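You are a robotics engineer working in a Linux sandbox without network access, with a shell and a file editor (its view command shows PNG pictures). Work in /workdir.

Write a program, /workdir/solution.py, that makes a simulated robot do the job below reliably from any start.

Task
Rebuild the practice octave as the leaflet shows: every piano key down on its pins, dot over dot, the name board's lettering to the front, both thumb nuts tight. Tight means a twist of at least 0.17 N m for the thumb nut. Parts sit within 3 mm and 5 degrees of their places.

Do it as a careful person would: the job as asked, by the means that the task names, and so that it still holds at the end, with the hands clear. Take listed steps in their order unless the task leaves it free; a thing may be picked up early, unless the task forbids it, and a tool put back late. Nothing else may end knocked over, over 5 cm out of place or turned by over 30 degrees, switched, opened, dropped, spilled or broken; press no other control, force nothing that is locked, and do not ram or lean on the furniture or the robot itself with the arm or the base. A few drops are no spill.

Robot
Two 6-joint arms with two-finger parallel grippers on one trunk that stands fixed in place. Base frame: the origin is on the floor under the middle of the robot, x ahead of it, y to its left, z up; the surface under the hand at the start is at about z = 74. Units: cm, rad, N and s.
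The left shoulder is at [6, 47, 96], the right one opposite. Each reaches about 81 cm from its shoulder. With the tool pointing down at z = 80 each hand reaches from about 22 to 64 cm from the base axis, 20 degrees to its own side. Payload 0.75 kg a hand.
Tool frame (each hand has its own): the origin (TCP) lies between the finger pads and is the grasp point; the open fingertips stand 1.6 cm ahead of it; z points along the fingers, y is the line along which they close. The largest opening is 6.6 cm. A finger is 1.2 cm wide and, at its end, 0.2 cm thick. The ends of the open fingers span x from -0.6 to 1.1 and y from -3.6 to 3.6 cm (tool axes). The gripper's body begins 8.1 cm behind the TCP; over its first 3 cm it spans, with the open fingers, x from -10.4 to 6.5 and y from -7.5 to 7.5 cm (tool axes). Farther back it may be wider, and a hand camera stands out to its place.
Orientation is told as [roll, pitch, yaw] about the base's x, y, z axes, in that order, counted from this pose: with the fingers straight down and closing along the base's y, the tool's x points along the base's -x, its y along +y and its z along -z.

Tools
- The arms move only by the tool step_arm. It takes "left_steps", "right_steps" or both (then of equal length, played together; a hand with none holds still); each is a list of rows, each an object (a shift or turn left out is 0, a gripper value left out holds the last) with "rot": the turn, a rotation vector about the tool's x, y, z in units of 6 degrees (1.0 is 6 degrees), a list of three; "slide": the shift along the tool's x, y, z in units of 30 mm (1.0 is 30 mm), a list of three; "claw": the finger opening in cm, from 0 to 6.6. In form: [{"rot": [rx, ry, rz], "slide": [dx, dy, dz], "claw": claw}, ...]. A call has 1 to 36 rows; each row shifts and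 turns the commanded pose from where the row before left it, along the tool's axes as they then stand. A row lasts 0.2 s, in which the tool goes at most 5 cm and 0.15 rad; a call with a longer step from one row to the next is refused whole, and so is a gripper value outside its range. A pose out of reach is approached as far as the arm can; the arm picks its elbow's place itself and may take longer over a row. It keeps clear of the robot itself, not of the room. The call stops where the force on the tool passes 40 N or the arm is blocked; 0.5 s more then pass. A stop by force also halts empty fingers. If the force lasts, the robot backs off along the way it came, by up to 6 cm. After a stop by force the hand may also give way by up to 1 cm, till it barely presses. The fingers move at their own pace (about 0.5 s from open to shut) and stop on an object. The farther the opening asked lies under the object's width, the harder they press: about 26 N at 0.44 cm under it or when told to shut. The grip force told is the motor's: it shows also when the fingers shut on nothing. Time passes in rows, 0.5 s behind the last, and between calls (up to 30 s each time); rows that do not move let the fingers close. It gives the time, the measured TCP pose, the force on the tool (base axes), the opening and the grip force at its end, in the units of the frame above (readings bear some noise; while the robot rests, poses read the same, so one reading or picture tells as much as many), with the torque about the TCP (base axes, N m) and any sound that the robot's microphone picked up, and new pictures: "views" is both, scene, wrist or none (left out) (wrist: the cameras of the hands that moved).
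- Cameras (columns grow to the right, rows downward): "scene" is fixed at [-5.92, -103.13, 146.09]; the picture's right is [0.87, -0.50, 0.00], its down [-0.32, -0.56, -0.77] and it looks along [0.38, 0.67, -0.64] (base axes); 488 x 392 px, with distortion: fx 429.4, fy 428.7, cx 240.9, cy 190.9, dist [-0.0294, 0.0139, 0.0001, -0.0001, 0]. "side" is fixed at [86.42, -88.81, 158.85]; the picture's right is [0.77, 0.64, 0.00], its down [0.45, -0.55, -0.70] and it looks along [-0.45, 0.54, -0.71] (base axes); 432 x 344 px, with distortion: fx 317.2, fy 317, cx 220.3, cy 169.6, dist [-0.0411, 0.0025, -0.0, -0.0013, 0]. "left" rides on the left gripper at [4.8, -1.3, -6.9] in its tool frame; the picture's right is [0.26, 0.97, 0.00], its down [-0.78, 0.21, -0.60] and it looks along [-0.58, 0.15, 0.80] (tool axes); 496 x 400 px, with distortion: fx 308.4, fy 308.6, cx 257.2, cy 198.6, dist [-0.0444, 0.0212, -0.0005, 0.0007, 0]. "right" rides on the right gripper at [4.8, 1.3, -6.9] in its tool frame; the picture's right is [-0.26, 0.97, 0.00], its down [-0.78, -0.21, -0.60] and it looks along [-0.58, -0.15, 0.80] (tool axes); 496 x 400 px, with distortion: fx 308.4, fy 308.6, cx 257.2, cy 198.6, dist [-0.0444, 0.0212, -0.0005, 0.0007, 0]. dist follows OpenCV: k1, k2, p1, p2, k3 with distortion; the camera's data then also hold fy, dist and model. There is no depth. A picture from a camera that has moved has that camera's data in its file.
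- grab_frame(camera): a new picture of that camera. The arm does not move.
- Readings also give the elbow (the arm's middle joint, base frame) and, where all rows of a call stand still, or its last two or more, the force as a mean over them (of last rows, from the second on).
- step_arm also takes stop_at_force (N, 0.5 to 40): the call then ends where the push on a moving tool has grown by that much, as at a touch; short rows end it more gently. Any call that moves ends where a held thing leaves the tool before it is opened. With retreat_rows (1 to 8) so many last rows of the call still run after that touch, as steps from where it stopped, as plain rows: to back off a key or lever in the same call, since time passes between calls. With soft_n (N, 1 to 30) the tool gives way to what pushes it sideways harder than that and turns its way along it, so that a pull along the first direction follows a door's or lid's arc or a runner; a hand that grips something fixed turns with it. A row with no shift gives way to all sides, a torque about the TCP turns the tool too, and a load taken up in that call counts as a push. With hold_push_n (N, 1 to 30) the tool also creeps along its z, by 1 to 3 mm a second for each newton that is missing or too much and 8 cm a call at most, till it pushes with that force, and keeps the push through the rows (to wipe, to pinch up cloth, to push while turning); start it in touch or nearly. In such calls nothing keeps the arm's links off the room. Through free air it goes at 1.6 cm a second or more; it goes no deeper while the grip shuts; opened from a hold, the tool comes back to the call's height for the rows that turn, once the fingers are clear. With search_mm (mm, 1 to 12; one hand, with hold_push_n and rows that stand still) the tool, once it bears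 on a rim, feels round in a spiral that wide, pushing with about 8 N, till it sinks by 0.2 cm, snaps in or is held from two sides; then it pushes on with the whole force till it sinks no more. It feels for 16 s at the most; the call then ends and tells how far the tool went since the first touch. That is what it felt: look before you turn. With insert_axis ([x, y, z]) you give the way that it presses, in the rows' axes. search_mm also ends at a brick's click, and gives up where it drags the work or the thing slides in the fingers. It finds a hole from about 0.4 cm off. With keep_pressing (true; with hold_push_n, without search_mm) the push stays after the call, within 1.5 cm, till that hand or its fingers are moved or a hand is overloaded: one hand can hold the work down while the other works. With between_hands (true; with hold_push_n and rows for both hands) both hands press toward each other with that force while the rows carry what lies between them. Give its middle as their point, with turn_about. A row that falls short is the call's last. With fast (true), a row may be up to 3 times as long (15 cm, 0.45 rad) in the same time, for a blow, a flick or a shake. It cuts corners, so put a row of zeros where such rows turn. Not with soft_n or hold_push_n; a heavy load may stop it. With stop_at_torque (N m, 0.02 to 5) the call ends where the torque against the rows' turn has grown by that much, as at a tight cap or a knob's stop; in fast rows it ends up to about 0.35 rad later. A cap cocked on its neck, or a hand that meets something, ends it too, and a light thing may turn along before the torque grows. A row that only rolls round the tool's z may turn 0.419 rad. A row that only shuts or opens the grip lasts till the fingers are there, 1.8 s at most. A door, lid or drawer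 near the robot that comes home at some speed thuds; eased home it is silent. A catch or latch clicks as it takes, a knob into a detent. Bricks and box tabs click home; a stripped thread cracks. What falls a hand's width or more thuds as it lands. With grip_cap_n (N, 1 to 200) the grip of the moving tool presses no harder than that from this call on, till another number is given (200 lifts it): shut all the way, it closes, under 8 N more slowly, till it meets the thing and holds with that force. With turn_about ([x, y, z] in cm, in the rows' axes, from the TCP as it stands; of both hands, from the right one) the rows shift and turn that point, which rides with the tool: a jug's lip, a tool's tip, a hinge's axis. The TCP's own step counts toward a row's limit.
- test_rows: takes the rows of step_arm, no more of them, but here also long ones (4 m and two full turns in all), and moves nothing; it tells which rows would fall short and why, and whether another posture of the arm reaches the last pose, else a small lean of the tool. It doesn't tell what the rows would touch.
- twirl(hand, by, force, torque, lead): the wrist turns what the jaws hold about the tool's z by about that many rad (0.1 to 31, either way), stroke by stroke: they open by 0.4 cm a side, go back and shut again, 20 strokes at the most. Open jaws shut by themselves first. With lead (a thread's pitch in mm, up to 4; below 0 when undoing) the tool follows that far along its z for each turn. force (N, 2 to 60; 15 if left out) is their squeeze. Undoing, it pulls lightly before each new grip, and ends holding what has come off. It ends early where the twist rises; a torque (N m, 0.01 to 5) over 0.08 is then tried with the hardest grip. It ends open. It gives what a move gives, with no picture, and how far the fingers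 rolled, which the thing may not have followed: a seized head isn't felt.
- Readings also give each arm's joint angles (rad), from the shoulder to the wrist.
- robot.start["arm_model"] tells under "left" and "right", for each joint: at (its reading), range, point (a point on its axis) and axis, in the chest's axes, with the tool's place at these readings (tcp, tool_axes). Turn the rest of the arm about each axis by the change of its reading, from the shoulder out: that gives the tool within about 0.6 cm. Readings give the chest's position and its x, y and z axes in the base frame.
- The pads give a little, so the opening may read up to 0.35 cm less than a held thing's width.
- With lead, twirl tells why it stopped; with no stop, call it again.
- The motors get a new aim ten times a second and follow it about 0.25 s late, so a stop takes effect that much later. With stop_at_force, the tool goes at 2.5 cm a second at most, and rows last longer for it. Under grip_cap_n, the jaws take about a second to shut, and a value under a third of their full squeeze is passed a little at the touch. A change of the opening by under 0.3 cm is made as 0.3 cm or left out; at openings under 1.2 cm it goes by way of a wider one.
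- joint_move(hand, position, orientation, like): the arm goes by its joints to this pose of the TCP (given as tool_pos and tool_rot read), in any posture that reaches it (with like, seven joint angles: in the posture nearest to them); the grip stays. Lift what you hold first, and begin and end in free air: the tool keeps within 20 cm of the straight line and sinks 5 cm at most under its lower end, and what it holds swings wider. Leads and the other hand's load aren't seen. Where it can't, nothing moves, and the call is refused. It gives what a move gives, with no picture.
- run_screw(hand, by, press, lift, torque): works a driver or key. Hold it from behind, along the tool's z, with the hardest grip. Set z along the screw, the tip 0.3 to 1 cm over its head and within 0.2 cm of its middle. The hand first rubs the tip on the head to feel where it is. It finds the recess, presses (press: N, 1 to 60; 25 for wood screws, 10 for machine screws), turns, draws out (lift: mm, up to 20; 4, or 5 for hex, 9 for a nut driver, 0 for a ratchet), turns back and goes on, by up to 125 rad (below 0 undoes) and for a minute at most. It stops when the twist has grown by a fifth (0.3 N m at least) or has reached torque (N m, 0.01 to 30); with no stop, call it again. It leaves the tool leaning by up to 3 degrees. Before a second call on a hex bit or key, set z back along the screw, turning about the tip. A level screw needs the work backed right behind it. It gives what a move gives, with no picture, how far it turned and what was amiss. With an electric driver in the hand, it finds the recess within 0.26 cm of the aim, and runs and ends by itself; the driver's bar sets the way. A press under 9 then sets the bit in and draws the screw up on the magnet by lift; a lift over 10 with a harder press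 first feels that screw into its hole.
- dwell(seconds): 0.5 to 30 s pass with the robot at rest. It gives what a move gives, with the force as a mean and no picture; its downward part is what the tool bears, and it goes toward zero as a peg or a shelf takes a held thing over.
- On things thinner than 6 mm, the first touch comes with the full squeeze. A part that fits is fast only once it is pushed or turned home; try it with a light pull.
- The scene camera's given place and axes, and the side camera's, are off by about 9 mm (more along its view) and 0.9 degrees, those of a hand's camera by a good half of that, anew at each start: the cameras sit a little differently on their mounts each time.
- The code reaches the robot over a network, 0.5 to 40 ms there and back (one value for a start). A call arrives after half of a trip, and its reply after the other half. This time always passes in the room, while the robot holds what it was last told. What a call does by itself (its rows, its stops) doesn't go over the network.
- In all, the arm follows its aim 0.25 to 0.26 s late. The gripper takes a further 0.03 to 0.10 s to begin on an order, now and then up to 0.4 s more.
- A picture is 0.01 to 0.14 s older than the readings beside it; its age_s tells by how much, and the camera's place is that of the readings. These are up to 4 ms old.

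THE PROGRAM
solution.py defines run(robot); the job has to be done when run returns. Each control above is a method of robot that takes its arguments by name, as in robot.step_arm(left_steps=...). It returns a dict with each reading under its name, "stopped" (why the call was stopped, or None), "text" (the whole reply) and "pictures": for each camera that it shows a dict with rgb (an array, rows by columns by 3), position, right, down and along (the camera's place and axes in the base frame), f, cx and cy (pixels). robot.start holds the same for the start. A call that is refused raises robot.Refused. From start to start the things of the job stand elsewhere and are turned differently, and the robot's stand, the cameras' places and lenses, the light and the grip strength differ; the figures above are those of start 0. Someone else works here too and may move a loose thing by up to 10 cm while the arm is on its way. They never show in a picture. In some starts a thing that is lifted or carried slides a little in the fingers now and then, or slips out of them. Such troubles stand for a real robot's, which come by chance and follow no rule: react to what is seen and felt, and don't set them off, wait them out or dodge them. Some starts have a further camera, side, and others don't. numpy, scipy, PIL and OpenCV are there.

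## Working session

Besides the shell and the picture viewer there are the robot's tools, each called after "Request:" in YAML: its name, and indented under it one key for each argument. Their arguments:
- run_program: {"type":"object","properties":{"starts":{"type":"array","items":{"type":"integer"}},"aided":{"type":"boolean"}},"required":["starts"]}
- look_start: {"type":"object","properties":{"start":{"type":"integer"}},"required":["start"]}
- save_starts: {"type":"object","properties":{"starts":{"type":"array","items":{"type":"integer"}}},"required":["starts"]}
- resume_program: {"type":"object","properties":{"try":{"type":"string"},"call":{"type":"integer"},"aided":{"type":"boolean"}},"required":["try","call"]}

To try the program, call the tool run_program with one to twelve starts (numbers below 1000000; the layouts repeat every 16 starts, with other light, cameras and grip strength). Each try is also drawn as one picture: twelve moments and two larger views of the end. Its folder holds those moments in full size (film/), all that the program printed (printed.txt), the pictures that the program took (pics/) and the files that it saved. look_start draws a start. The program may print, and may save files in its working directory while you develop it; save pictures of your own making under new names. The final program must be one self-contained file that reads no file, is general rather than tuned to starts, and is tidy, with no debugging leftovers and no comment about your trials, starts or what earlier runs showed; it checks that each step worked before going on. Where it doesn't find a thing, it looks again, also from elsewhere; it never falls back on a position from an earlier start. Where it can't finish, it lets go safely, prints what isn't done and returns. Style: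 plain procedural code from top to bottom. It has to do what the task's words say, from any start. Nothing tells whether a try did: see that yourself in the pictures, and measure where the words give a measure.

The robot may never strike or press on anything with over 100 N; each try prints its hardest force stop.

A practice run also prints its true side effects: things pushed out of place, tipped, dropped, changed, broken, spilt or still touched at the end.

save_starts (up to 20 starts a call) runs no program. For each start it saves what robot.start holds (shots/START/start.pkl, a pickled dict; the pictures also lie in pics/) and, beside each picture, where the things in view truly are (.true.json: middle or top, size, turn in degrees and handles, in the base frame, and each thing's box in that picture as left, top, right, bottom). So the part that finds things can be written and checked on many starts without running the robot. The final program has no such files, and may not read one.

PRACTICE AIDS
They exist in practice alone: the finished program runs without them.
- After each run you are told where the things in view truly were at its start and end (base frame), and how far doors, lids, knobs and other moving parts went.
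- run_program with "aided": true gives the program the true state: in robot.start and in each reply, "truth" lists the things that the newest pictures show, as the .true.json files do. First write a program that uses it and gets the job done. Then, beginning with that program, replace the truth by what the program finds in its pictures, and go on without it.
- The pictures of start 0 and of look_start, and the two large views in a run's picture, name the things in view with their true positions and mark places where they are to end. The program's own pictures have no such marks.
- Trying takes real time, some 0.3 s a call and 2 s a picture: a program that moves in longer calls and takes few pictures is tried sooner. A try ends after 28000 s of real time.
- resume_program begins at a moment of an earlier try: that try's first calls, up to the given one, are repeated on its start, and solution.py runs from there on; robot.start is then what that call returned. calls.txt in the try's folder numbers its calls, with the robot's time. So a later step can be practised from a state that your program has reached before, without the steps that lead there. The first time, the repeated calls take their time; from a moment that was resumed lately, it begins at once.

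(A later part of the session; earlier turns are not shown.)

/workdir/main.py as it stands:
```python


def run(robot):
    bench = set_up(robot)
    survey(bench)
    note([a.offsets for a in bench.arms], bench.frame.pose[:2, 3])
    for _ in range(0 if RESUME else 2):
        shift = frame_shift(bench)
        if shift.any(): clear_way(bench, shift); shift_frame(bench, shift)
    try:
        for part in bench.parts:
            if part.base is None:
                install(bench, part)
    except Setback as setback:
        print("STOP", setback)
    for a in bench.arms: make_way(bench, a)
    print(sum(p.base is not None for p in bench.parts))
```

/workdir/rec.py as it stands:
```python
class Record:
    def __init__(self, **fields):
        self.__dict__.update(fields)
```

View /workdir/tmp/a.png

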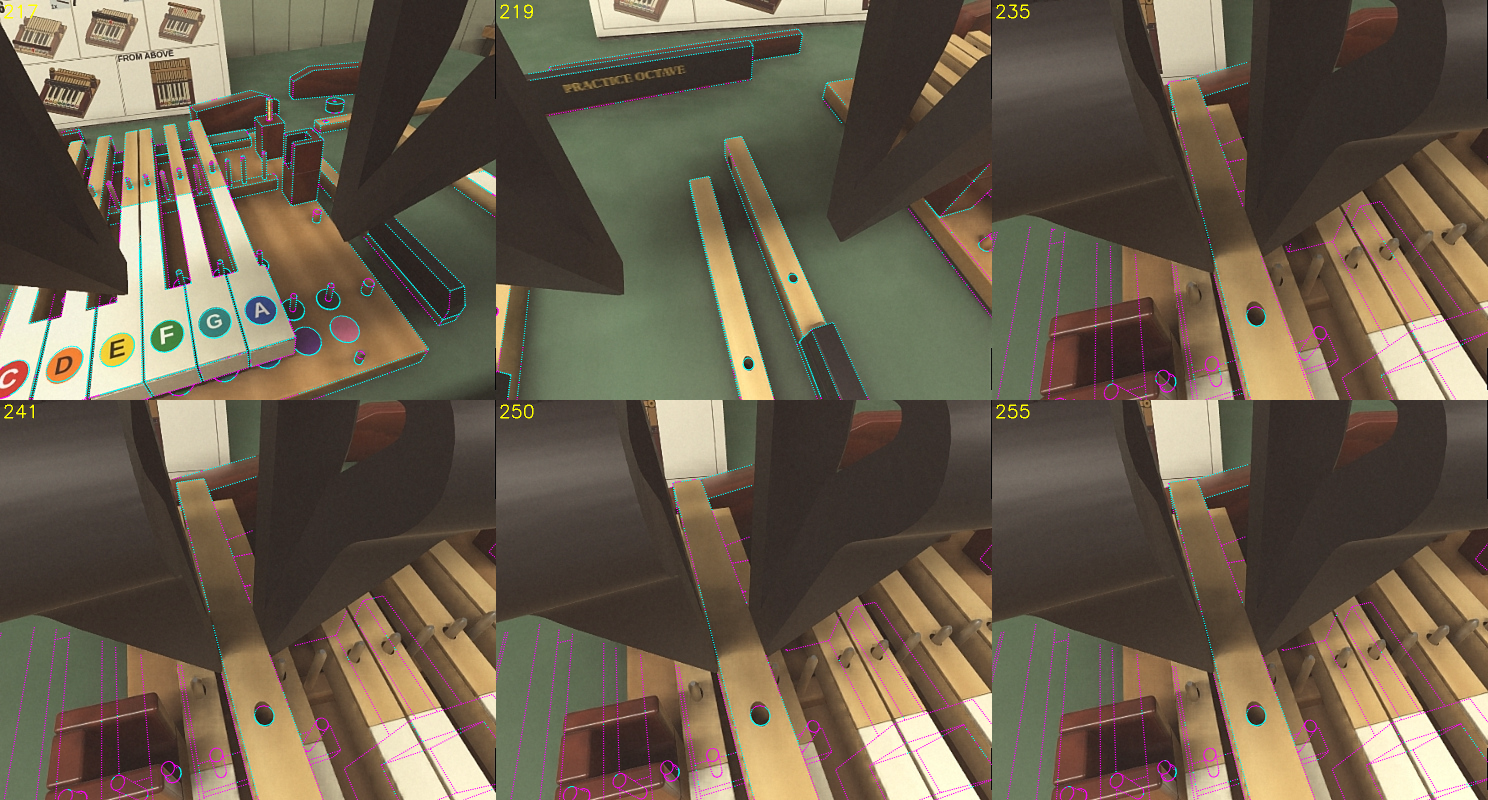

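```bash
cd /workdir; ls; wc -l src/*.py main.py shim.py; cat build.sh nt.sh
```

```text
__pycache__
build.sh
bundle.py
calls.py
dev.py
ed.py
ex_cal.py
ex_lib.py
ex_nut.py
fit_finger.py
fit_frame.py
fit_frame2.py
fit_frame3.py
fit_kin.py
fit_kin2.py
fit_parts.py
fit_parts2.py
fit_sag.py
fit_sag2.py
fit_sag3.py
fit_sag4.py
fit_sag5.py
fit_sag6.py
lg.py
lk.py
main.py
models_dev.py
nt.sh
ortho.py
pics
rec.py
runs
shim.py
shots
show.py
solution.py
src
start0
sysid.py
sysid2.py
t_col.py
t_col2.py
t_dbg.py
t_find.py
t_letter.py
t_loc.py
t_mount.py
t_parts.py
t_plan.py
t_search.py
t_view.py
t_z.py
t_zoom.py
tmp
tp.sh
  131 src/a_geo.py
   19 src/b_fing.py
  133 src/b_parts.py
  138 src/c_vis.py
  184 src/d_arm.py
  135 src/e_fit.py
  117 src/f_find.py
  160 src/g_survey.py
  174 src/h_room.py
  113 src/i_start.py
  289 src/j_hold.py
  167 src/k_fit.py
   17 main.py
   68 shim.py
 1845 total
#!/bin/bash
# build.sh [main file] [resume state]: dev build with logging shim
cd /workdir; (cat src/*.py $1; echo "RESUME = '${2:+/workdir/$2}'"; cat shim.py) > solution.py; python -m py_compile solution.py
# nt.sh RUN START from to [grep pattern]
awk -v a=$3 -v b=$4 '{n=substr($1,2)+0; if (n>=a && n<=b) print}' runs/$(printf %03d $1)_start$2/notes.txt | grep -E "${5:-.}" | sed 's/array(//g; s/  */ /g; s/\[ /[/g; s/ \]/]/g; s/ t=[0-9]*//' | cut -c1-${W:-170}
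```

```bash
cd /workdir; cat src/a_geo.py src/b_fing.py src/b_parts.py
```

```text
import functools
import itertools

import cv2
import numpy as np
from scipy.optimize import linear_sum_assignment
from scipy.spatial import ConvexHull
from scipy.spatial.transform import Rotation


class Record:
    def __init__(self, **fields):
        self.__dict__.update(fields)


class Setback(Exception):
    """A step did not work out."""


# ---------------------------------------------------------------- poses (4 x 4, cm)

X, Y, Z = np.eye(3)
DOWN = np.diag([-1.0, 1.0, -1.0])


def turn(vector):
    return cv2.Rodrigues(np.array(vector, float))[0]


def turn_vector(matrix):
    return Rotation.from_matrix(matrix).as_rotvec()


def pose(position=(0, 0, 0), matrix=np.eye(3)):
    result = np.eye(4)
    result[:3, :3], result[:3, 3] = matrix, position
    return result


def inverse(a):
    return pose(-a[:3, :3].T @ a[:3, 3], a[:3, :3].T)


def apply(a, points):
    return np.asarray(points) @ a[:3, :3].T + a[:3, 3]


def twist(six):
    return pose(six[:3], turn(six[3:]))


def flat_pose(x, y, z, yaw):
    return pose((x, y, z), turn(Z * yaw))


def yaw_of(a):
    return np.arctan2(a[1, 0], a[0, 0])


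def untwist(a):
    return np.r_[a[:3, 3], turn_vector(a[:3, :3])]


def shifted(a, shift):
    return a + pose(shift) - np.eye(4)


def gap(a, b):
    """Shift and turn from pose a to pose b, in the axes that both are given in."""
    return np.r_[b[:3, 3] - a[:3, 3], turn_vector(b[:3, :3] @ a[:3, :3].T)]


def nudged(a, six):
    return pose(a[:3, 3] + six[:3], turn(six[3:]) @ a[:3, :3])


def norm(vector):
    return float(np.linalg.norm(vector))


# ---------------------------------------------------------------- shapes made of convex solids

PAINTS = {  # of faces that look up
    "table": (86, 118, 95), "board": (182, 170, 113), "wood": (195, 198, 135), "white": (220, 263, 245),
    "black": (62, 70, 65), "mahogany": (101, 80, 67), "felt": (74, 107, 83), "steel": (195, 185, 135),
    "brass": (143, 136, 74), "hole": (62, 60, 42), "finger": (58, 62, 60), "shelf": (72, 82, 82),
    "red": (202, 88, 79), "orange": (222, 159, 79), "yellow": (221, 252, 88), "green": (80, 179, 93),
    "teal": (72, 190, 187), "blue": (74, 121, 224), "purple": (121, 91, 181), "pink": (222, 175, 210),
}
PAINT = {name: number for number, name in enumerate(PAINTS)}
LOG_PAINTS = np.log(np.array(list(PAINTS.values())) + 15.0)


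def solid(points, paint, traced=True):
    """A convex solid; only the edges of traced solids are sought in pictures."""
    return Record(points=np.array(points, float), paint=PAINT[paint], traced=traced)


def box(xs, ys, zs, paint, traced=True):
    return solid(list(itertools.product(xs, ys, zs)), paint, traced)


def rod(x, y, radius, zs, paint, sides=12, traced=True):
    angles = (np.arange(sides) + 0.5) * 2 * np.pi / sides
    radius = radius * (1 + 3.3 / sides ** 2)
    return solid([(x + radius * np.cos(a), y + radius * np.sin(a), z) for z in zs for a in angles], paint, traced)


def padded(rows, length):
    return rows[np.minimum(np.arange(length), len(rows) - 1)]


def shape(solids):
    """Packs solids into arrays of corners, face planes and edges."""
    all_planes, edges, faces = [], [], []
    for number, item in enumerate(solids):
        planes = ConvexHull(item.points).equations
        planes = planes[np.unique(planes.round(4) + 0.0, axis=0, return_index=True)[1]]
        on_face = np.abs(item.points @ planes[:, :3].T + planes[:, 3]) < 1e-4
        all_planes.append(padded(planes, 18))
        for i, j in itertools.combinations(range(len(planes)), 2) if item.traced else ():
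            shared = np.flatnonzero(on_face[:, i] & on_face[:, j])
            if len(shared) == 2:
                edges.append((number, *shared))
                faces.append((planes[i], planes[j]))
    corners = np.array([padded(item.points, 32) for item in solids])
    edges, faces = np.array(edges, int).reshape(-1, 3), np.array(faces).reshape(-1, 2, 4)
    return Record(corners=corners, planes=np.array(all_planes), paint=np.array([item.paint for item in solids]),
                  edges=edges, ends=corners[edges[:, :1], edges[:, 1:]], faces=faces,
                  sharp=(faces[:, 0, :3] * faces[:, 1, :3]).sum(1) < 0.68,
                  low=corners.min((0, 1)), high=corners.max((0, 1)))


def finger_solids(opening, margin=0.0):
    """The two tapered fingers in the tool's frame, grown by a margin."""
    solids = []
    for side in (1, -1):
        tip = itertools.product((-0.204 - margin, 0.803 + margin), (-0.006 - margin, 0.162 + margin), (1.627 + margin,))
        root = itertools.product((-2.452 - margin, 2.027 + margin), (0.622 - margin, 2.949 + margin), (-4.6,))
        solids.append(solid([(x, side * (opening / 2 + y), z) for x, y, z in (*tip, *root)], "finger"))
    return solids


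@functools.lru_cache
def finger_mask(opening):
    """What the fingers and their rounded roots hide from the hand's camera."""
    profile = ((2.1, -4.3), (2.9, -4.7), (3.25, -5.4), (3.1, -6.4), (-2.6, -4.3), (-3.2, -6.4))
    roots = [solid([(x, side * (opening / 2 + y), z) for x, z in profile for y in (0.55, 3.1)], "finger")
             for side in (1, -1)]
    return shape(finger_solids(opening, 0.05) + roots)


# ---------------------------------------------------------------- the octave: x to the back, y to the left, z up

TABLE = 74.0
SHELF, SHELF_EDGE = 83.3, 18.3
SHADE = 0.13  # the lowest edge of a thing is lost in its own shadow
BOARD = 1.7
KEY_BED = BOARD + 1.15
BALANCE_X = 15.2
WHITE_KEYS = {"red": 0.49, "orange": 0.0, "yellow": -0.49, "green": 0.49, "teal": 0.165, "blue": -0.165,
              "purple": -0.49, "pink": 0.0}  # dot colour: how far the tail lies off the head's middle
WHITE_YS = (3.5 - np.arange(8)) * 2.35
BLACK_YS = (7.285, 4.465, 0.335, -2.35, -5.037)
SIDE_Y = 10.74
STUD_X, STUD_FOOT, STUD_TOP = 21.0, BOARD + 3.9, BOARD + 6.03


def frame_solids():
    solids = [box((-1.37, 26.5), (-11.89, 11.89), (SHADE, BOARD), "board"),
              box((14.75, 15.65), (-9.33, 9.33), (BOARD, KEY_BED), "board"),
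              box((23.25, 25.55), (-9.42, 9.42), (BOARD, BOARD + 1.03), "board"),
              box((23.27, 25.53), (-9.4, 9.4), (BOARD + 1.03, BOARD + 1.05), "felt")]
    for (colour, tail), y in zip(WHITE_KEYS.items(), WHITE_YS):
        solids.append(rod(1.0, y, 0.8, (BOARD - 0.02, BOARD + 0.005), colour, 16))
    fronts = [(3.0, y, 0.7, y + tail) for tail, y in zip(WHITE_KEYS.values(), WHITE_YS)]
    for x, y, felt, tail_y in fronts + [(6.8, y, 0.6, y) for y in BLACK_YS]:
        solids += [rod(x, y, felt, (BOARD, BOARD + 0.08), "felt", 16),
                   rod(x, y, 0.17, (BOARD + 0.08, BOARD + 1.45), "steel"),
                   rod(BALANCE_X, tail_y, 0.177, (KEY_BED, BOARD + 3.75), "steel")]
    for side in (1, -1):
        post = (side * 9.57, side * 11.91)
        solids += [rod(x, side * SIDE_Y, 0.3, (BOARD, BOARD + 0.91), "board") for x in (2.8, 9.8)]
        solids += [rod(-0.8, side * 8.0, 0.2, (BOARD, BOARD + 0.65), "steel"),
                   box((12.13, 14.27), post, (BOARD, BOARD + 3.2), "mahogany"),
                   box((12.13, 12.61), post, (BOARD + 3.2, BOARD + 5.78), "mahogany"),
                   box((13.79, 14.27), post, (BOARD + 3.2, BOARD + 5.78), "mahogany"),
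                   box((12.61, 13.79), (side * 11.22, post[1]), (BOARD + 3.2, BOARD + 5.78), "mahogany"),
                   box((19.82, 22.17), post, (BOARD, STUD_FOOT), "mahogany"),
                   rod(STUD_X, side * SIDE_Y, 0.27, (STUD_FOOT, STUD_TOP), "brass")]
    return solids


def mark(x, y, radius, z, paint):
    return rod(x, y, radius, (z - 0.02, z + 0.005), paint, 16 if radius > 0.5 else 12)


def white_key_solids(colour):
    y = WHITE_KEYS[colour]
    head = (-1.12, 1.12)
    tail = head if colour == "pink" else (y - 0.635, y + 0.635)
    return [box((-13, -8.48), head, (SHADE, 1.79), "wood"), box((-8.48, 13), tail, (SHADE, 1.79), "wood"),
            box((-13, -8.48), head, (1.79, 1.8), "white"), box((-8.48, -0.21), tail, (1.79, 1.8), "white"),
            mark(-11.17, 0, 0.79, 1.8, colour), mark(BALANCE_X - 13, y, 0.23, 1.79, "hole")]


def black_key_solids():
    sides = (-0.62, 0.62)
    cap = [(x, y, 1.8) for x in (-10.63, -2.85) for y in (-0.58, 0.58)]
    cap += [(x, y, 2.95) for x in (-10.09, -2.86) for y in (-0.505, 0.505)]
    return [box((-10.65, -2.85), sides, (SHADE, 0.83), "wood"), box((-2.85, 10.62), sides, (SHADE, 1.79), "wood"),
            box((-10.65, -2.85), sides, (0.83, 1.8), "black"), solid(cap, "black"), mark(-0.15, 0, 0.23, 1.79, "hole")]


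def cheek_solids():
    profile = ((-5.95, SHADE), (5.95, SHADE), (5.95, 4.4), (-2.97, 4.4), (-5.95, 2.98))
    return [solid([(x, y, z) for x, z in profile for y in (-1.185, 1.185)], "mahogany")]


def bar_solids(length, width, height, paint):
    return [box((-length / 2, length / 2), (-width / 2, width / 2), (SHADE, height), paint)]


def rail_solids():
    return bar_solids(23.8, 1.75, 1.2, "board") + [mark(x, 0, 0.34, 1.2, "hole") for x in (SIDE_Y, -SIDE_Y)]


def nut_solids():
    return [rod(0, 0, 1.235, (SHADE, 1.45), "brass", 16), mark(0, 0, 0.32, 1.45, "hole")]


def handling(width, depth, grips, spare_grips, heights):
    """How a kind of part is handled.

    It is held so deep, for its fitting at one of the grips along it. Over its place it clears the frame at the
    first height, clears its pins at the second and is let go at the third.
    """
    return dict(zip(("clear", "entry", "drop"), heights), width=width, depth=depth, grips=grips, spare_grips=spare_grips)


KEYS = ("white", "wide", "black")
KINDS = {
    "white": handling(1.27, 1.05, (4.5,), (2.5, 0.5, 6.5), (5.2, 3.3, 1.25)),
    "wide": handling(2.22, 1.05, (4.5,), (2.5, 0.5, 6.5), (5.2, 3.3, 1.25)),
    "black": handling(1.24, 1.05, (2.1,), (0.5, 4.0), (4.2, 3.3, 1.25)),
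    "cheek": handling(2.37, 1.05, (0.0, 2.0), (-1.5, 3.5, 4.8), (6.3, 1.5, 0.1)),
    "strip": handling(1.08, 0.7, (0.0,), (-4.0, 4.0, -7.0, 7.0), (3.8, 1.9, 0.35)),
    "name": handling(1.02, 1.4, (0.0,), (-4.0, 4.0, -6.0, 6.0), (3.6, 2.95, 0.2)),
    "rail": handling(1.75, 0.85, (0.0,), (-4.0, 4.0), (3.4, 2.6, 0.15)),
    "nut": handling(2.47, 1.05, (0.0,), (), (2.2, 1.4, 0.55)),
    "handle": handling(2.3, 0.75, (0.0,), (-2.5, 2.5), (0, 0, 0)),
}


def make_part(name, kind, solids, place=None, tail=0.0):
    """A part has its origin in the middle of its underside; place is where it belongs on the frame, its base once fitted."""
    return Record(name=name, kind=kind, form=shape(solids), place=place, tail=tail, pose=None, last_seen=None,
                  holder=None, base=None, **KINDS.get(kind, {}))


def lose(part):
    part.pose, part.last_seen = None, part.pose


def make_platform():
    """The top of the robot's own stand, which serves as a shelf between the hands."""
    platform = make_part("platform", "fixed", [box((-20, SHELF_EDGE), (-59, 59), (77.3, SHELF), "shelf", False)])
    platform.pose = np.eye(4)
    return platform


def make_parts():
    """The parts in the leaflet's order."""
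    across = np.pi / 2
    parts = [make_part(colour + " key", "wide" if colour == "pink" else "white", white_key_solids(colour),
                       flat_pose(13.0, y, KEY_BED, 0), WHITE_KEYS[colour]) for colour, y in zip(WHITE_KEYS, WHITE_YS)]
    parts += [make_part("black key", "black", black_key_solids(), flat_pose(15.35, y, KEY_BED, 0)) for y in BLACK_YS]
    parts += [make_part("cheek block", "cheek", cheek_solids(), flat_pose(6.0, y, BOARD, 0)) for y in (SIDE_Y, -SIDE_Y)]
    parts += [make_part("front strip", "strip", bar_solids(23.8, 1.08, 2.15, "mahogany"), flat_pose(-0.8, 0, BOARD, across)),
              make_part("name board", "name", bar_solids(22.16, 1.02, 3.35, "black"), flat_pose(13.2, 0, BOARD + 3.2, across)),
              make_part("rail", "rail", rail_solids(), flat_pose(STUD_X, 0, STUD_FOOT, across))]
    parts += [make_part("thumb nut", "nut", nut_solids(), flat_pose(STUD_X, y, STUD_FOOT + 1.2, 0)) for y in (SIDE_Y, -SIDE_Y)]
    return parts
```

```bash
cd /workdir; cat src/c_vis.py src/d_arm.py
```

```text
# ---------------------------------------------------------------- matching shapes to pictures

def to_pixels(picture, flat):
    """Pixels of points on the camera's plane z = 1."""
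    x, y = flat[..., 0], flat[..., 1]
    k1, k2, p1, p2, k3 = picture.get("dist", np.zeros(5))
    r = np.minimum(x * x + y * y, 2.5)
    scale = 1 + r * (k1 + r * (k2 + r * k3))
    column = picture["f"] * (x * scale + 2 * p1 * x * y + p2 * (r + 2 * x * x)) + picture["cx"]
    row = picture.get("fy", picture["f"]) * (y * scale + p1 * (r + 2 * y * y) + 2 * p2 * x * y) + picture["cy"]
    return column.astype(np.float32), row.astype(np.float32)


def colours_at(picture, flat):
    """Colours at a two-dimensional array of such points, and which of them lie in the picture."""
    column, row = to_pixels(picture, flat)
    height, width = picture["rgb"].shape[:2]
    inside = (column > 2) & (column < width - 3) & (row > 2) & (row < height - 3)
    return cv2.remap(picture["rgb"].astype(np.float32), column, row, cv2.INTER_LINEAR), inside


def cast(bodies, flat):
    """Depth, paint, face normal and body of what each ray meets first; bodies are (shape, pose in camera)."""
    corners = np.concatenate([apply(a, form.corners) for form, a in bodies])
    planes = np.concatenate([form.planes @ inverse(a) for form, a in bodies])
    paints = np.concatenate([form.paint for form, a in bodies])
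    owners = np.concatenate([np.full(len(form.paint), n) for n, (form, a) in enumerate(bodies)])
    outline = corners[..., :2] / np.maximum(corners[..., 2:], 1e-3)
    crosses = (corners[..., 2].min(1) < 1e-3)[:, None]
    low, high = np.where(crosses, -9, outline.min(1)), np.where(crosses, 9, outline.max(1))
    near = ((flat[:, :1] > low[:, 0]) & (flat[:, :1] < high[:, 0])
            & (flat[:, 1:] > low[:, 1]) & (flat[:, 1:] < high[:, 1]))
    ray, item = np.nonzero(near)
    tested = planes[item]
    slope = tested[..., 0] * flat[ray, :1] + tested[..., 1] * flat[ray, 1:] + tested[..., 2]
    depth = -tested[..., 3] / np.where(np.abs(slope) < 1e-9, 1e-9, slope)
    entries = np.where(slope < 0, depth, -np.inf)
    entry, face = entries.max(1), entries.argmax(1)
    hits = np.flatnonzero((entry > 0) & (entry < np.where(slope >= 0, depth, np.inf).min(1)))
    hits = hits[np.argsort(entry[hits])]
    hits = hits[np.unique(ray[hits], return_index=True)[1]]
    met = Record(depth=np.full(len(flat), 999.0), paint=np.full(len(flat), PAINT["table"]),
                 normal=np.zeros((len(flat), 3)), body=np.full(len(flat), -1))
    met.depth[ray[hits]], met.paint[ray[hits]] = entry[hits], paints[item[hits]]
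    met.normal[ray[hits]], met.body[ray[hits]] = tested[hits, face[hits], :3], owners[item[hits]]
    return met


def edge_points(form, a, spacing):
    """Points in the camera's frame along those edges of a shape that face it, evenly spaced in the picture."""
    facing = form.faces @ inverse(a)[:, 3] > 0
    chosen = np.flatnonzero(np.where(form.sharp, facing.any(1), facing[:, 0] != facing[:, 1]))
    ends = apply(a, form.ends[chosen])
    walls = np.array([[1, 0, 0.9], [-1, 0, 0.9], [0, 1, 0.72], [0, -1, 0.72], [0, 0, 1]])
    first, last = ends[:, 0] @ walls.T - 0.2, ends[:, 1] @ walls.T - 0.2
    crossing = first / np.where(np.abs(first - last) < 1e-9, 1e-9, first - last)
    begin = np.where(first < 0, np.where(last < 0, 2, crossing), 0).max(1)
    end = np.where(last < 0, crossing, 1).min(1)
    kept = begin < end
    chosen, ends, begin, end = chosen[kept], ends[kept], begin[kept], end[kept]
    along = ends[:, 1] - ends[:, 0]
    p, q = ends[:, 0] + begin[:, None] * along, ends[:, 0] + end[:, None] * along
    span = q[:, :2] / q[:, 2:] - p[:, :2] / p[:, 2:]
    length = np.linalg.norm(span, axis=1)
    counts = (np.minimum(2 * length / spacing, length / spacing + 1.5) + (chosen * 0.618) % 1).astype(int)
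    edge = np.repeat(np.arange(len(counts)), counts)
    share = (np.arange(len(edge)) - np.repeat(np.cumsum(counts) - counts, counts) + 0.5) / counts[edge]
    share = share * p[edge, 2] / (share * p[edge, 2] + (1 - share) * q[edge, 2])
    across = np.c_[-span[edge, 1], span[edge, 0]] / length[edge, None]
    return p[edge] + share[:, None] * (q - p)[edge], across, chosen[edge]


def find_edges(picture, bodies, sought, reach, up, spacing=6.0, masks=()):
    """For points on the visible edges of the sought bodies: the likeliest edges in the picture across them."""
    pixel = 1 / picture["f"]
    found = [edge_points(*bodies[n], spacing * pixel) for n in sought]
    points, across, edge = (np.concatenate(column) for column in zip(*found))
    body = np.concatenate([np.full(len(item[0]), n) for n, item in zip(sought, found)])
    flat, count = points[:, :2] / points[:, 2:], len(points)
    met = cast(bodies, np.concatenate([flat - 1.6 * pixel * across, flat + 1.6 * pixel * across, flat]))
    one, two = slice(0, count), slice(count, 2 * count)
    paints = LOG_PAINTS[met.paint]
    aslant = np.where(met.body < 0, 0, 1 - np.clip(met.normal @ up, 0, 1))
    paints -= (0.29 * aslant * (paints.mean(1) - 3.3))[:, None]
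    change = paints[two] - paints[one]
    differs = np.abs(change).max(1) > 0.2
    bends = (met.normal[one] * met.normal[two]).sum(1) < 0.75
    steps = np.abs(met.depth[one] - met.depth[two]) > 0.04 * points[:, 2]
    keep = (met.depth[2 * count:] > points[:, 2] - 0.08) & (differs | bends | steps)
    keep &= (met.body[one] == body) | (met.body[two] == body)
    if len(masks):
        keep &= cast(masks, flat).depth > points[:, 2]
    change = change[keep]
    seen = Record(points=points[keep], across=across[keep], flat=flat[keep], body=body[keep], edge=edge[keep],
                  clear=differs[keep], outline=(met.body[one] != met.body[two])[keep], offsets=np.zeros((keep.sum(), 4)), odds=np.zeros((keep.sum(), 4)),
                  inside=np.zeros(keep.sum(), bool))
    if not keep.any():
        return seen

    stations = np.arange(-reach - 3, reach + 4)
    line = seen.flat[:, None] + stations[:, None] * pixel * seen.across[:, None]
    sideways = (seen.across[:, ::-1] * [pixel, -pixel])[:, None]
    profile, inside = colours_at(picture, line)
    for side in (-1.3, 1.3):
        profile += colours_at(picture, line + side * sideways)[0]
    profile /= 3
    slope = np.linalg.norm(profile[:, 4:-2] - profile[:, 2:-4], axis=2)
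    logs = np.log(profile + 15)
    step = (logs[:, 5:-1] + logs[:, 6:] - logs[:, 1:-5] - logs[:, :-6]) / 2
    miss = step - change[:, None]
    spread = (0.22 ** 2 * np.ones((3, 3)) + 0.06 ** 2 * np.eye(3)
              + 0.35 ** 2 * change[:, :, None] * change[:, None, :])
    likeness = np.exp(-0.4 * np.einsum("nsi,nij,nsj->ns", miss, np.linalg.inv(spread), miss, optimize=True))
    contrast = (slope / (profile[:, 3:-3].mean(2) + 25)) ** 2
    odds = (likeness + 0.01) * contrast / (contrast + 0.2 ** 2) * (inside[:, :-6] & inside[:, 6:])
    odds[:, 1:-1] *= (slope[:, 1:-1] >= slope[:, :-2]) & (slope[:, 1:-1] > slope[:, 2:])
    best = 1 + np.argsort(-odds[:, 1:-1], axis=1)[:, :4]
    before, peak, after = (np.take_along_axis(slope, best + k, 1) for k in (-1, 0, 1))
    seen.offsets = best - reach + np.clip(0.5 * (after - before) / (np.abs(2 * peak - before - after) + 1e-6), -1, 1)
    seen.odds = np.take_along_axis(odds, best, 1) * np.where(seen.clear, 1.0, 0.35)[:, None]
    seen.inside = inside[:, reach] & inside[:, reach + 6]
    return seen


def assign(seen, moved, blur):
    """Residuals and weights of edge points that have moved so many pixels, for a given uncertainty."""
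    miss = seen.offsets - moved[:, None]
    odds = seen.odds * np.exp(-0.5 * (miss / blur) ** 2)
    total = odds.sum(1) + 1e-9
    return (odds * miss).sum(1) / total, total / (total + 0.08)


def edge_jacobian(points, across, focal, a):
    """Pixels across the edges per unit of a twist in the frame a (a pose in the camera's frame)."""
    slope = focal * np.c_[across, -(across * points[:, :2]).sum(1) / points[:, 2]] / points[:, 2:]
    return np.c_[slope @ a[:3, :3], np.cross(points - a[:3, 3], slope) @ a[:3, :3]]


# ---------------------------------------------------------------- the arms

UPPER_ARM, FOREARM, HAND, ELBOW_LEAN = 30.594, 30.0, 20.0, 0.1974
REACH = UPPER_ARM + FOREARM - 0.15
JOINT_LOW = np.array([-2.0, -1.2, 0.0, -2.2, 0.25, -3.0])
JOINT_HIGH = np.array([2.0, 1.21, 2.9, 2.2, 2.15, 3.0])
FRICTION = np.array([0.0029, 0.005, 0.0075, 0.0024, 0.0026, 0.003])
TOUCH = 4.0  # N; friction alone shows less than this upward


def tool_poses(arm, q):
    """Tool poses for rows of six joint angles."""
    upper, fore = q[:, 1] + ELBOW_LEAN, q[:, 1] + q[:, 2]
    out = UPPER_ARM * np.sin(upper) + FOREARM * np.sin(fore)
    wrist = np.c_[out * np.cos(q[:, 0]), out * np.sin(q[:, 0]), UPPER_ARM * np.cos(upper) + FOREARM * np.cos(fore)]
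    poses = np.tile(np.eye(4), (len(q), 1, 1))
    poses[:, :3, :3] = (Rotation.from_euler("ZY", np.c_[q[:, 0], fore]) * Rotation.from_euler("ZYZ", q[:, 3:])).as_matrix()
    poses[:, :3, 3] = arm.shoulder + wrist + HAND * poses[:, :3, 2]
    return poses


def wrists(arm, poses):
    return poses[:, :3, 3] - HAND * poses[:, :3, 2] - arm.shoulder


def joints_for(arm, poses):
    """Joint angles for these tool poses; a wrist that is too far out is drawn in."""
    poses = np.reshape(poses, (-1, 4, 4))
    wrist = wrists(arm, poses)
    span = np.clip(np.linalg.norm(wrist, axis=1), 1.0, UPPER_ARM + FOREARM - 0.01)
    line = np.arctan2(np.hypot(wrist[:, 0], wrist[:, 1]), wrist[:, 2])
    upper = line - np.arccos((span ** 2 + UPPER_ARM ** 2 - FOREARM ** 2) / (2 * span * UPPER_ARM))
    fore = line + np.arccos((span ** 2 + FOREARM ** 2 - UPPER_ARM ** 2) / (2 * span * FOREARM))
    heading = np.arctan2(wrist[:, 1], wrist[:, 0])
    rest = Rotation.from_euler("ZY", np.c_[heading, fore]).inv().as_matrix() @ poses[:, :3, :3]
    return np.c_[heading, upper - ELBOW_LEAN, fore - upper + ELBOW_LEAN, np.arctan2(rest[:, 1, 2], rest[:, 0, 2]),
                 np.arccos(np.clip(rest[:, 2, 2], -1, 1)), np.arctan2(rest[:, 2, 1], -rest[:, 2, 0])]


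def spare_reach(arm, poses):
    """How many cm each pose lies inside the arm's reach; below zero where a joint cannot take it."""
    poses = np.reshape(poses, (-1, 4, 4))
    q = joints_for(arm, poses) - arm.offsets
    room = np.minimum(q - JOINT_LOW, JOINT_HIGH - q).min(1)
    return np.minimum(REACH - np.linalg.norm(wrists(arm, poses), axis=1), 40 * room)


def hand_pose(position, yaw=0.0, pitch=0.0, roll=0.0):
    return pose(position, Rotation.from_euler("xyz", [roll, pitch, yaw]).as_matrix() @ DOWN)


def lean_and_yaw(arm, a):
    """A tool pose as a lean from straight down and a yaw, the latter counted as the wrist is wound."""
    axis = np.cross(-Z, a[:3, 2])
    lean = axis / max(norm(axis), 1e-9) * np.arctan2(norm(axis), -a[2, 2])
    upright = turn(-lean) @ a[:3, :3] @ DOWN
    q = joints_for(arm, a)[0]
    wound = q[0] - q[5] - q[3] * np.cos(q[4])
    return lean, wound + (np.arctan2(upright[1, 0], upright[0, 0]) - wound + np.pi) % (2 * np.pi) - np.pi


def route(arm, stations, pace=1.0):
    """Poses, one a row, on straight lines through the stations."""
    poses = []
    for a, b in zip(stations, stations[1:]):
        (lean, yaw), (next_lean, next_yaw) = lean_and_yaw(arm, a), lean_and_yaw(arm, b)
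        angle = np.hypot(norm(next_lean - lean), next_yaw - yaw)
        count = int(max(norm(b[:3, 3] - a[:3, 3]) / 3.6, angle / 0.115) / pace) + 1
        for share in np.arange(1, count + 1) / count:
            matrix = turn(lean + share * (next_lean - lean)) @ turn(Z * (yaw + share * (next_yaw - yaw))) @ DOWN
            poses.append(pose(a[:3, 3] + share * (b[:3, 3] - a[:3, 3]), matrix))
    return np.array(poses)


def sag(q):
    """How far the arm's own weight draws each joint past its aim."""
    fore = q[:, 1] + q[:, 2]
    hand = np.sin(fore) * np.cos(q[:, 4]) + np.cos(fore) * np.sin(q[:, 4]) * np.cos(q[:, 3])
    levers = np.c_[np.sin(q[:, 1] + ELBOW_LEAN), np.sin(fore), hand]
    return levers @ np.array([[0, 0.0163, 0, 0, 0, 0], [0, 0.0149, 0.0063, 0, 0, 0], [0, 0.0044, 0.0065, 0, 0, 0]])


def make_arm(reply, side):
    """offsets are the errors of the joints' readings; trim is what the last picture added to them."""
    shoulder = np.add(reply["chest position"], reply["arm_model"][side]["point"][1])
    return Record(side=side, sign=1 if side == "left" else -1, shoulder=shoulder, offsets=np.zeros(6), trim=np.eye(4),
                  aim=None, mount=None, held=None)


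def other_arm(bench, arm):
    return bench.arms[bench.arms[0] is arm]


def read_arms(bench, reply):
    """Takes in the readings of a reply; arm.pose is where the tool truly is, as far as is known."""
    bench.reply = reply
    for arm in bench.arms:
        roll, pitch, yaw = reply[arm.side + "_tool_rot"]
        arm.read = hand_pose(reply[arm.side + "_tool_pos"], yaw, pitch, roll)
        arm.joints = joints_for(arm, arm.read)[0]
        arm.pose = arm.trim @ tool_poses(arm, arm.joints[None] + arm.offsets)[0]
        arm.opening = max(reply[arm.side + "_grip_width"], 0.0)
        if arm.aim is None:
            arm.aim = tool_poses(arm, arm.joints - sag(arm.joints[None]))[0]
        if arm.held:
            arm.held.pose = arm.pose @ arm.held.grip


def rows_to(arm, aims):
    """Rows that take the commanded pose through the aims."""
    rows = []
    for aim in aims:
        whole = untwist(inverse(arm.aim) @ aim)
        for left in range(int(max(norm(whole[:3]) / 4.9, norm(whole[3:]) / 0.147)) + 1, 0, -1):
            step = untwist(inverse(arm.aim) @ aim) / left
            rows.append({"slide": (step[:3] / 3).tolist(), "rot": (step[3:] / np.radians(6)).tolist()})
            arm.aim = arm.aim @ twist(step)
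    return rows


def play(bench, arm, rows, **options):
    """Plays rows; tells whether they ran to their end."""
    for first in range(0, len(rows), 36):
        read_arms(bench, bench.robot.step_arm(**{arm.side + "_steps": rows[first:first + 36]}, **options))
        if bench.reply["stopped"]:
            arm.aim = arm.read
        check_grips(bench)
        if bench.reply["stopped"]:
            return False
    return True


def check_grips(bench):
    for arm in bench.arms:
        part = arm.held
        if part and arm.opening < 0.45 * part.width:
            arm.held = part.holder = None
            lose(part)
            raise Setback(f"the {part.name} slipped out of the hand")


def bearing(bench, arm):
    """How hard the hand bears down on something."""
    return bench.reply[arm.side + "_contact_force"][2]


def move(bench, arm, *stations, claw=None, pace=1.0, free=True, **options):
    """Moves through true tool poses and tells whether nothing stopped it.

    Each joint is led by its sag and its friction, and the latter is taken back at the end. After a move
    through free air, what is left of the error corrects the idea of where the commanded pose lies.
    """
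    path = inverse(arm.trim) @ np.array([arm.pose, *route(arm, [arm.pose, *stations], pace)])
    q = joints_for(arm, path) - arm.offsets
    droop = sag(q[1:])
    friction = FRICTION + 0.63 * np.abs(droop) * (np.arange(6) == 1)
    led = q[1:] - droop + friction * np.clip(np.diff(q, axis=0) / 0.001, -1, 1)
    rows = rows_to(arm, tool_poses(arm, np.vstack([led, led[-1], led[-1], q[-1] - droop[-1]])))
    if claw is not None:
        rows[0]["claw"] = claw
    ended = play(bench, arm, rows, **options)
    if ended and free and bearing(bench, arm) < TOUCH:
        error = gap(tool_poses(arm, q[-1:])[0], arm.read)
        usual = np.repeat([0.2, 0.006], 3)
        arm.aim = nudged(arm.aim, error - 0.7 * np.clip(error, -usual, usual))
    return ended


def arrive(bench, arm, target, within=0.08, **options):
    """Moves to a pose in free air, and again till it is met; tells how far off it stays."""
    for _ in range(4):
        if not move(bench, arm, target, **options) or bearing(bench, arm) > TOUCH:
            raise Setback("the hand met something")
        error = gap(target, arm.pose)
        miss = max(norm(error[:2]), abs(error[2]) / 2.2, 12 * norm(error[3:]))
        if miss < within:
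            break
    return miss


def set_fingers(bench, arm, opening):
    play(bench, arm, [{"claw": float(np.clip(opening, 0, 6.6))}])
```

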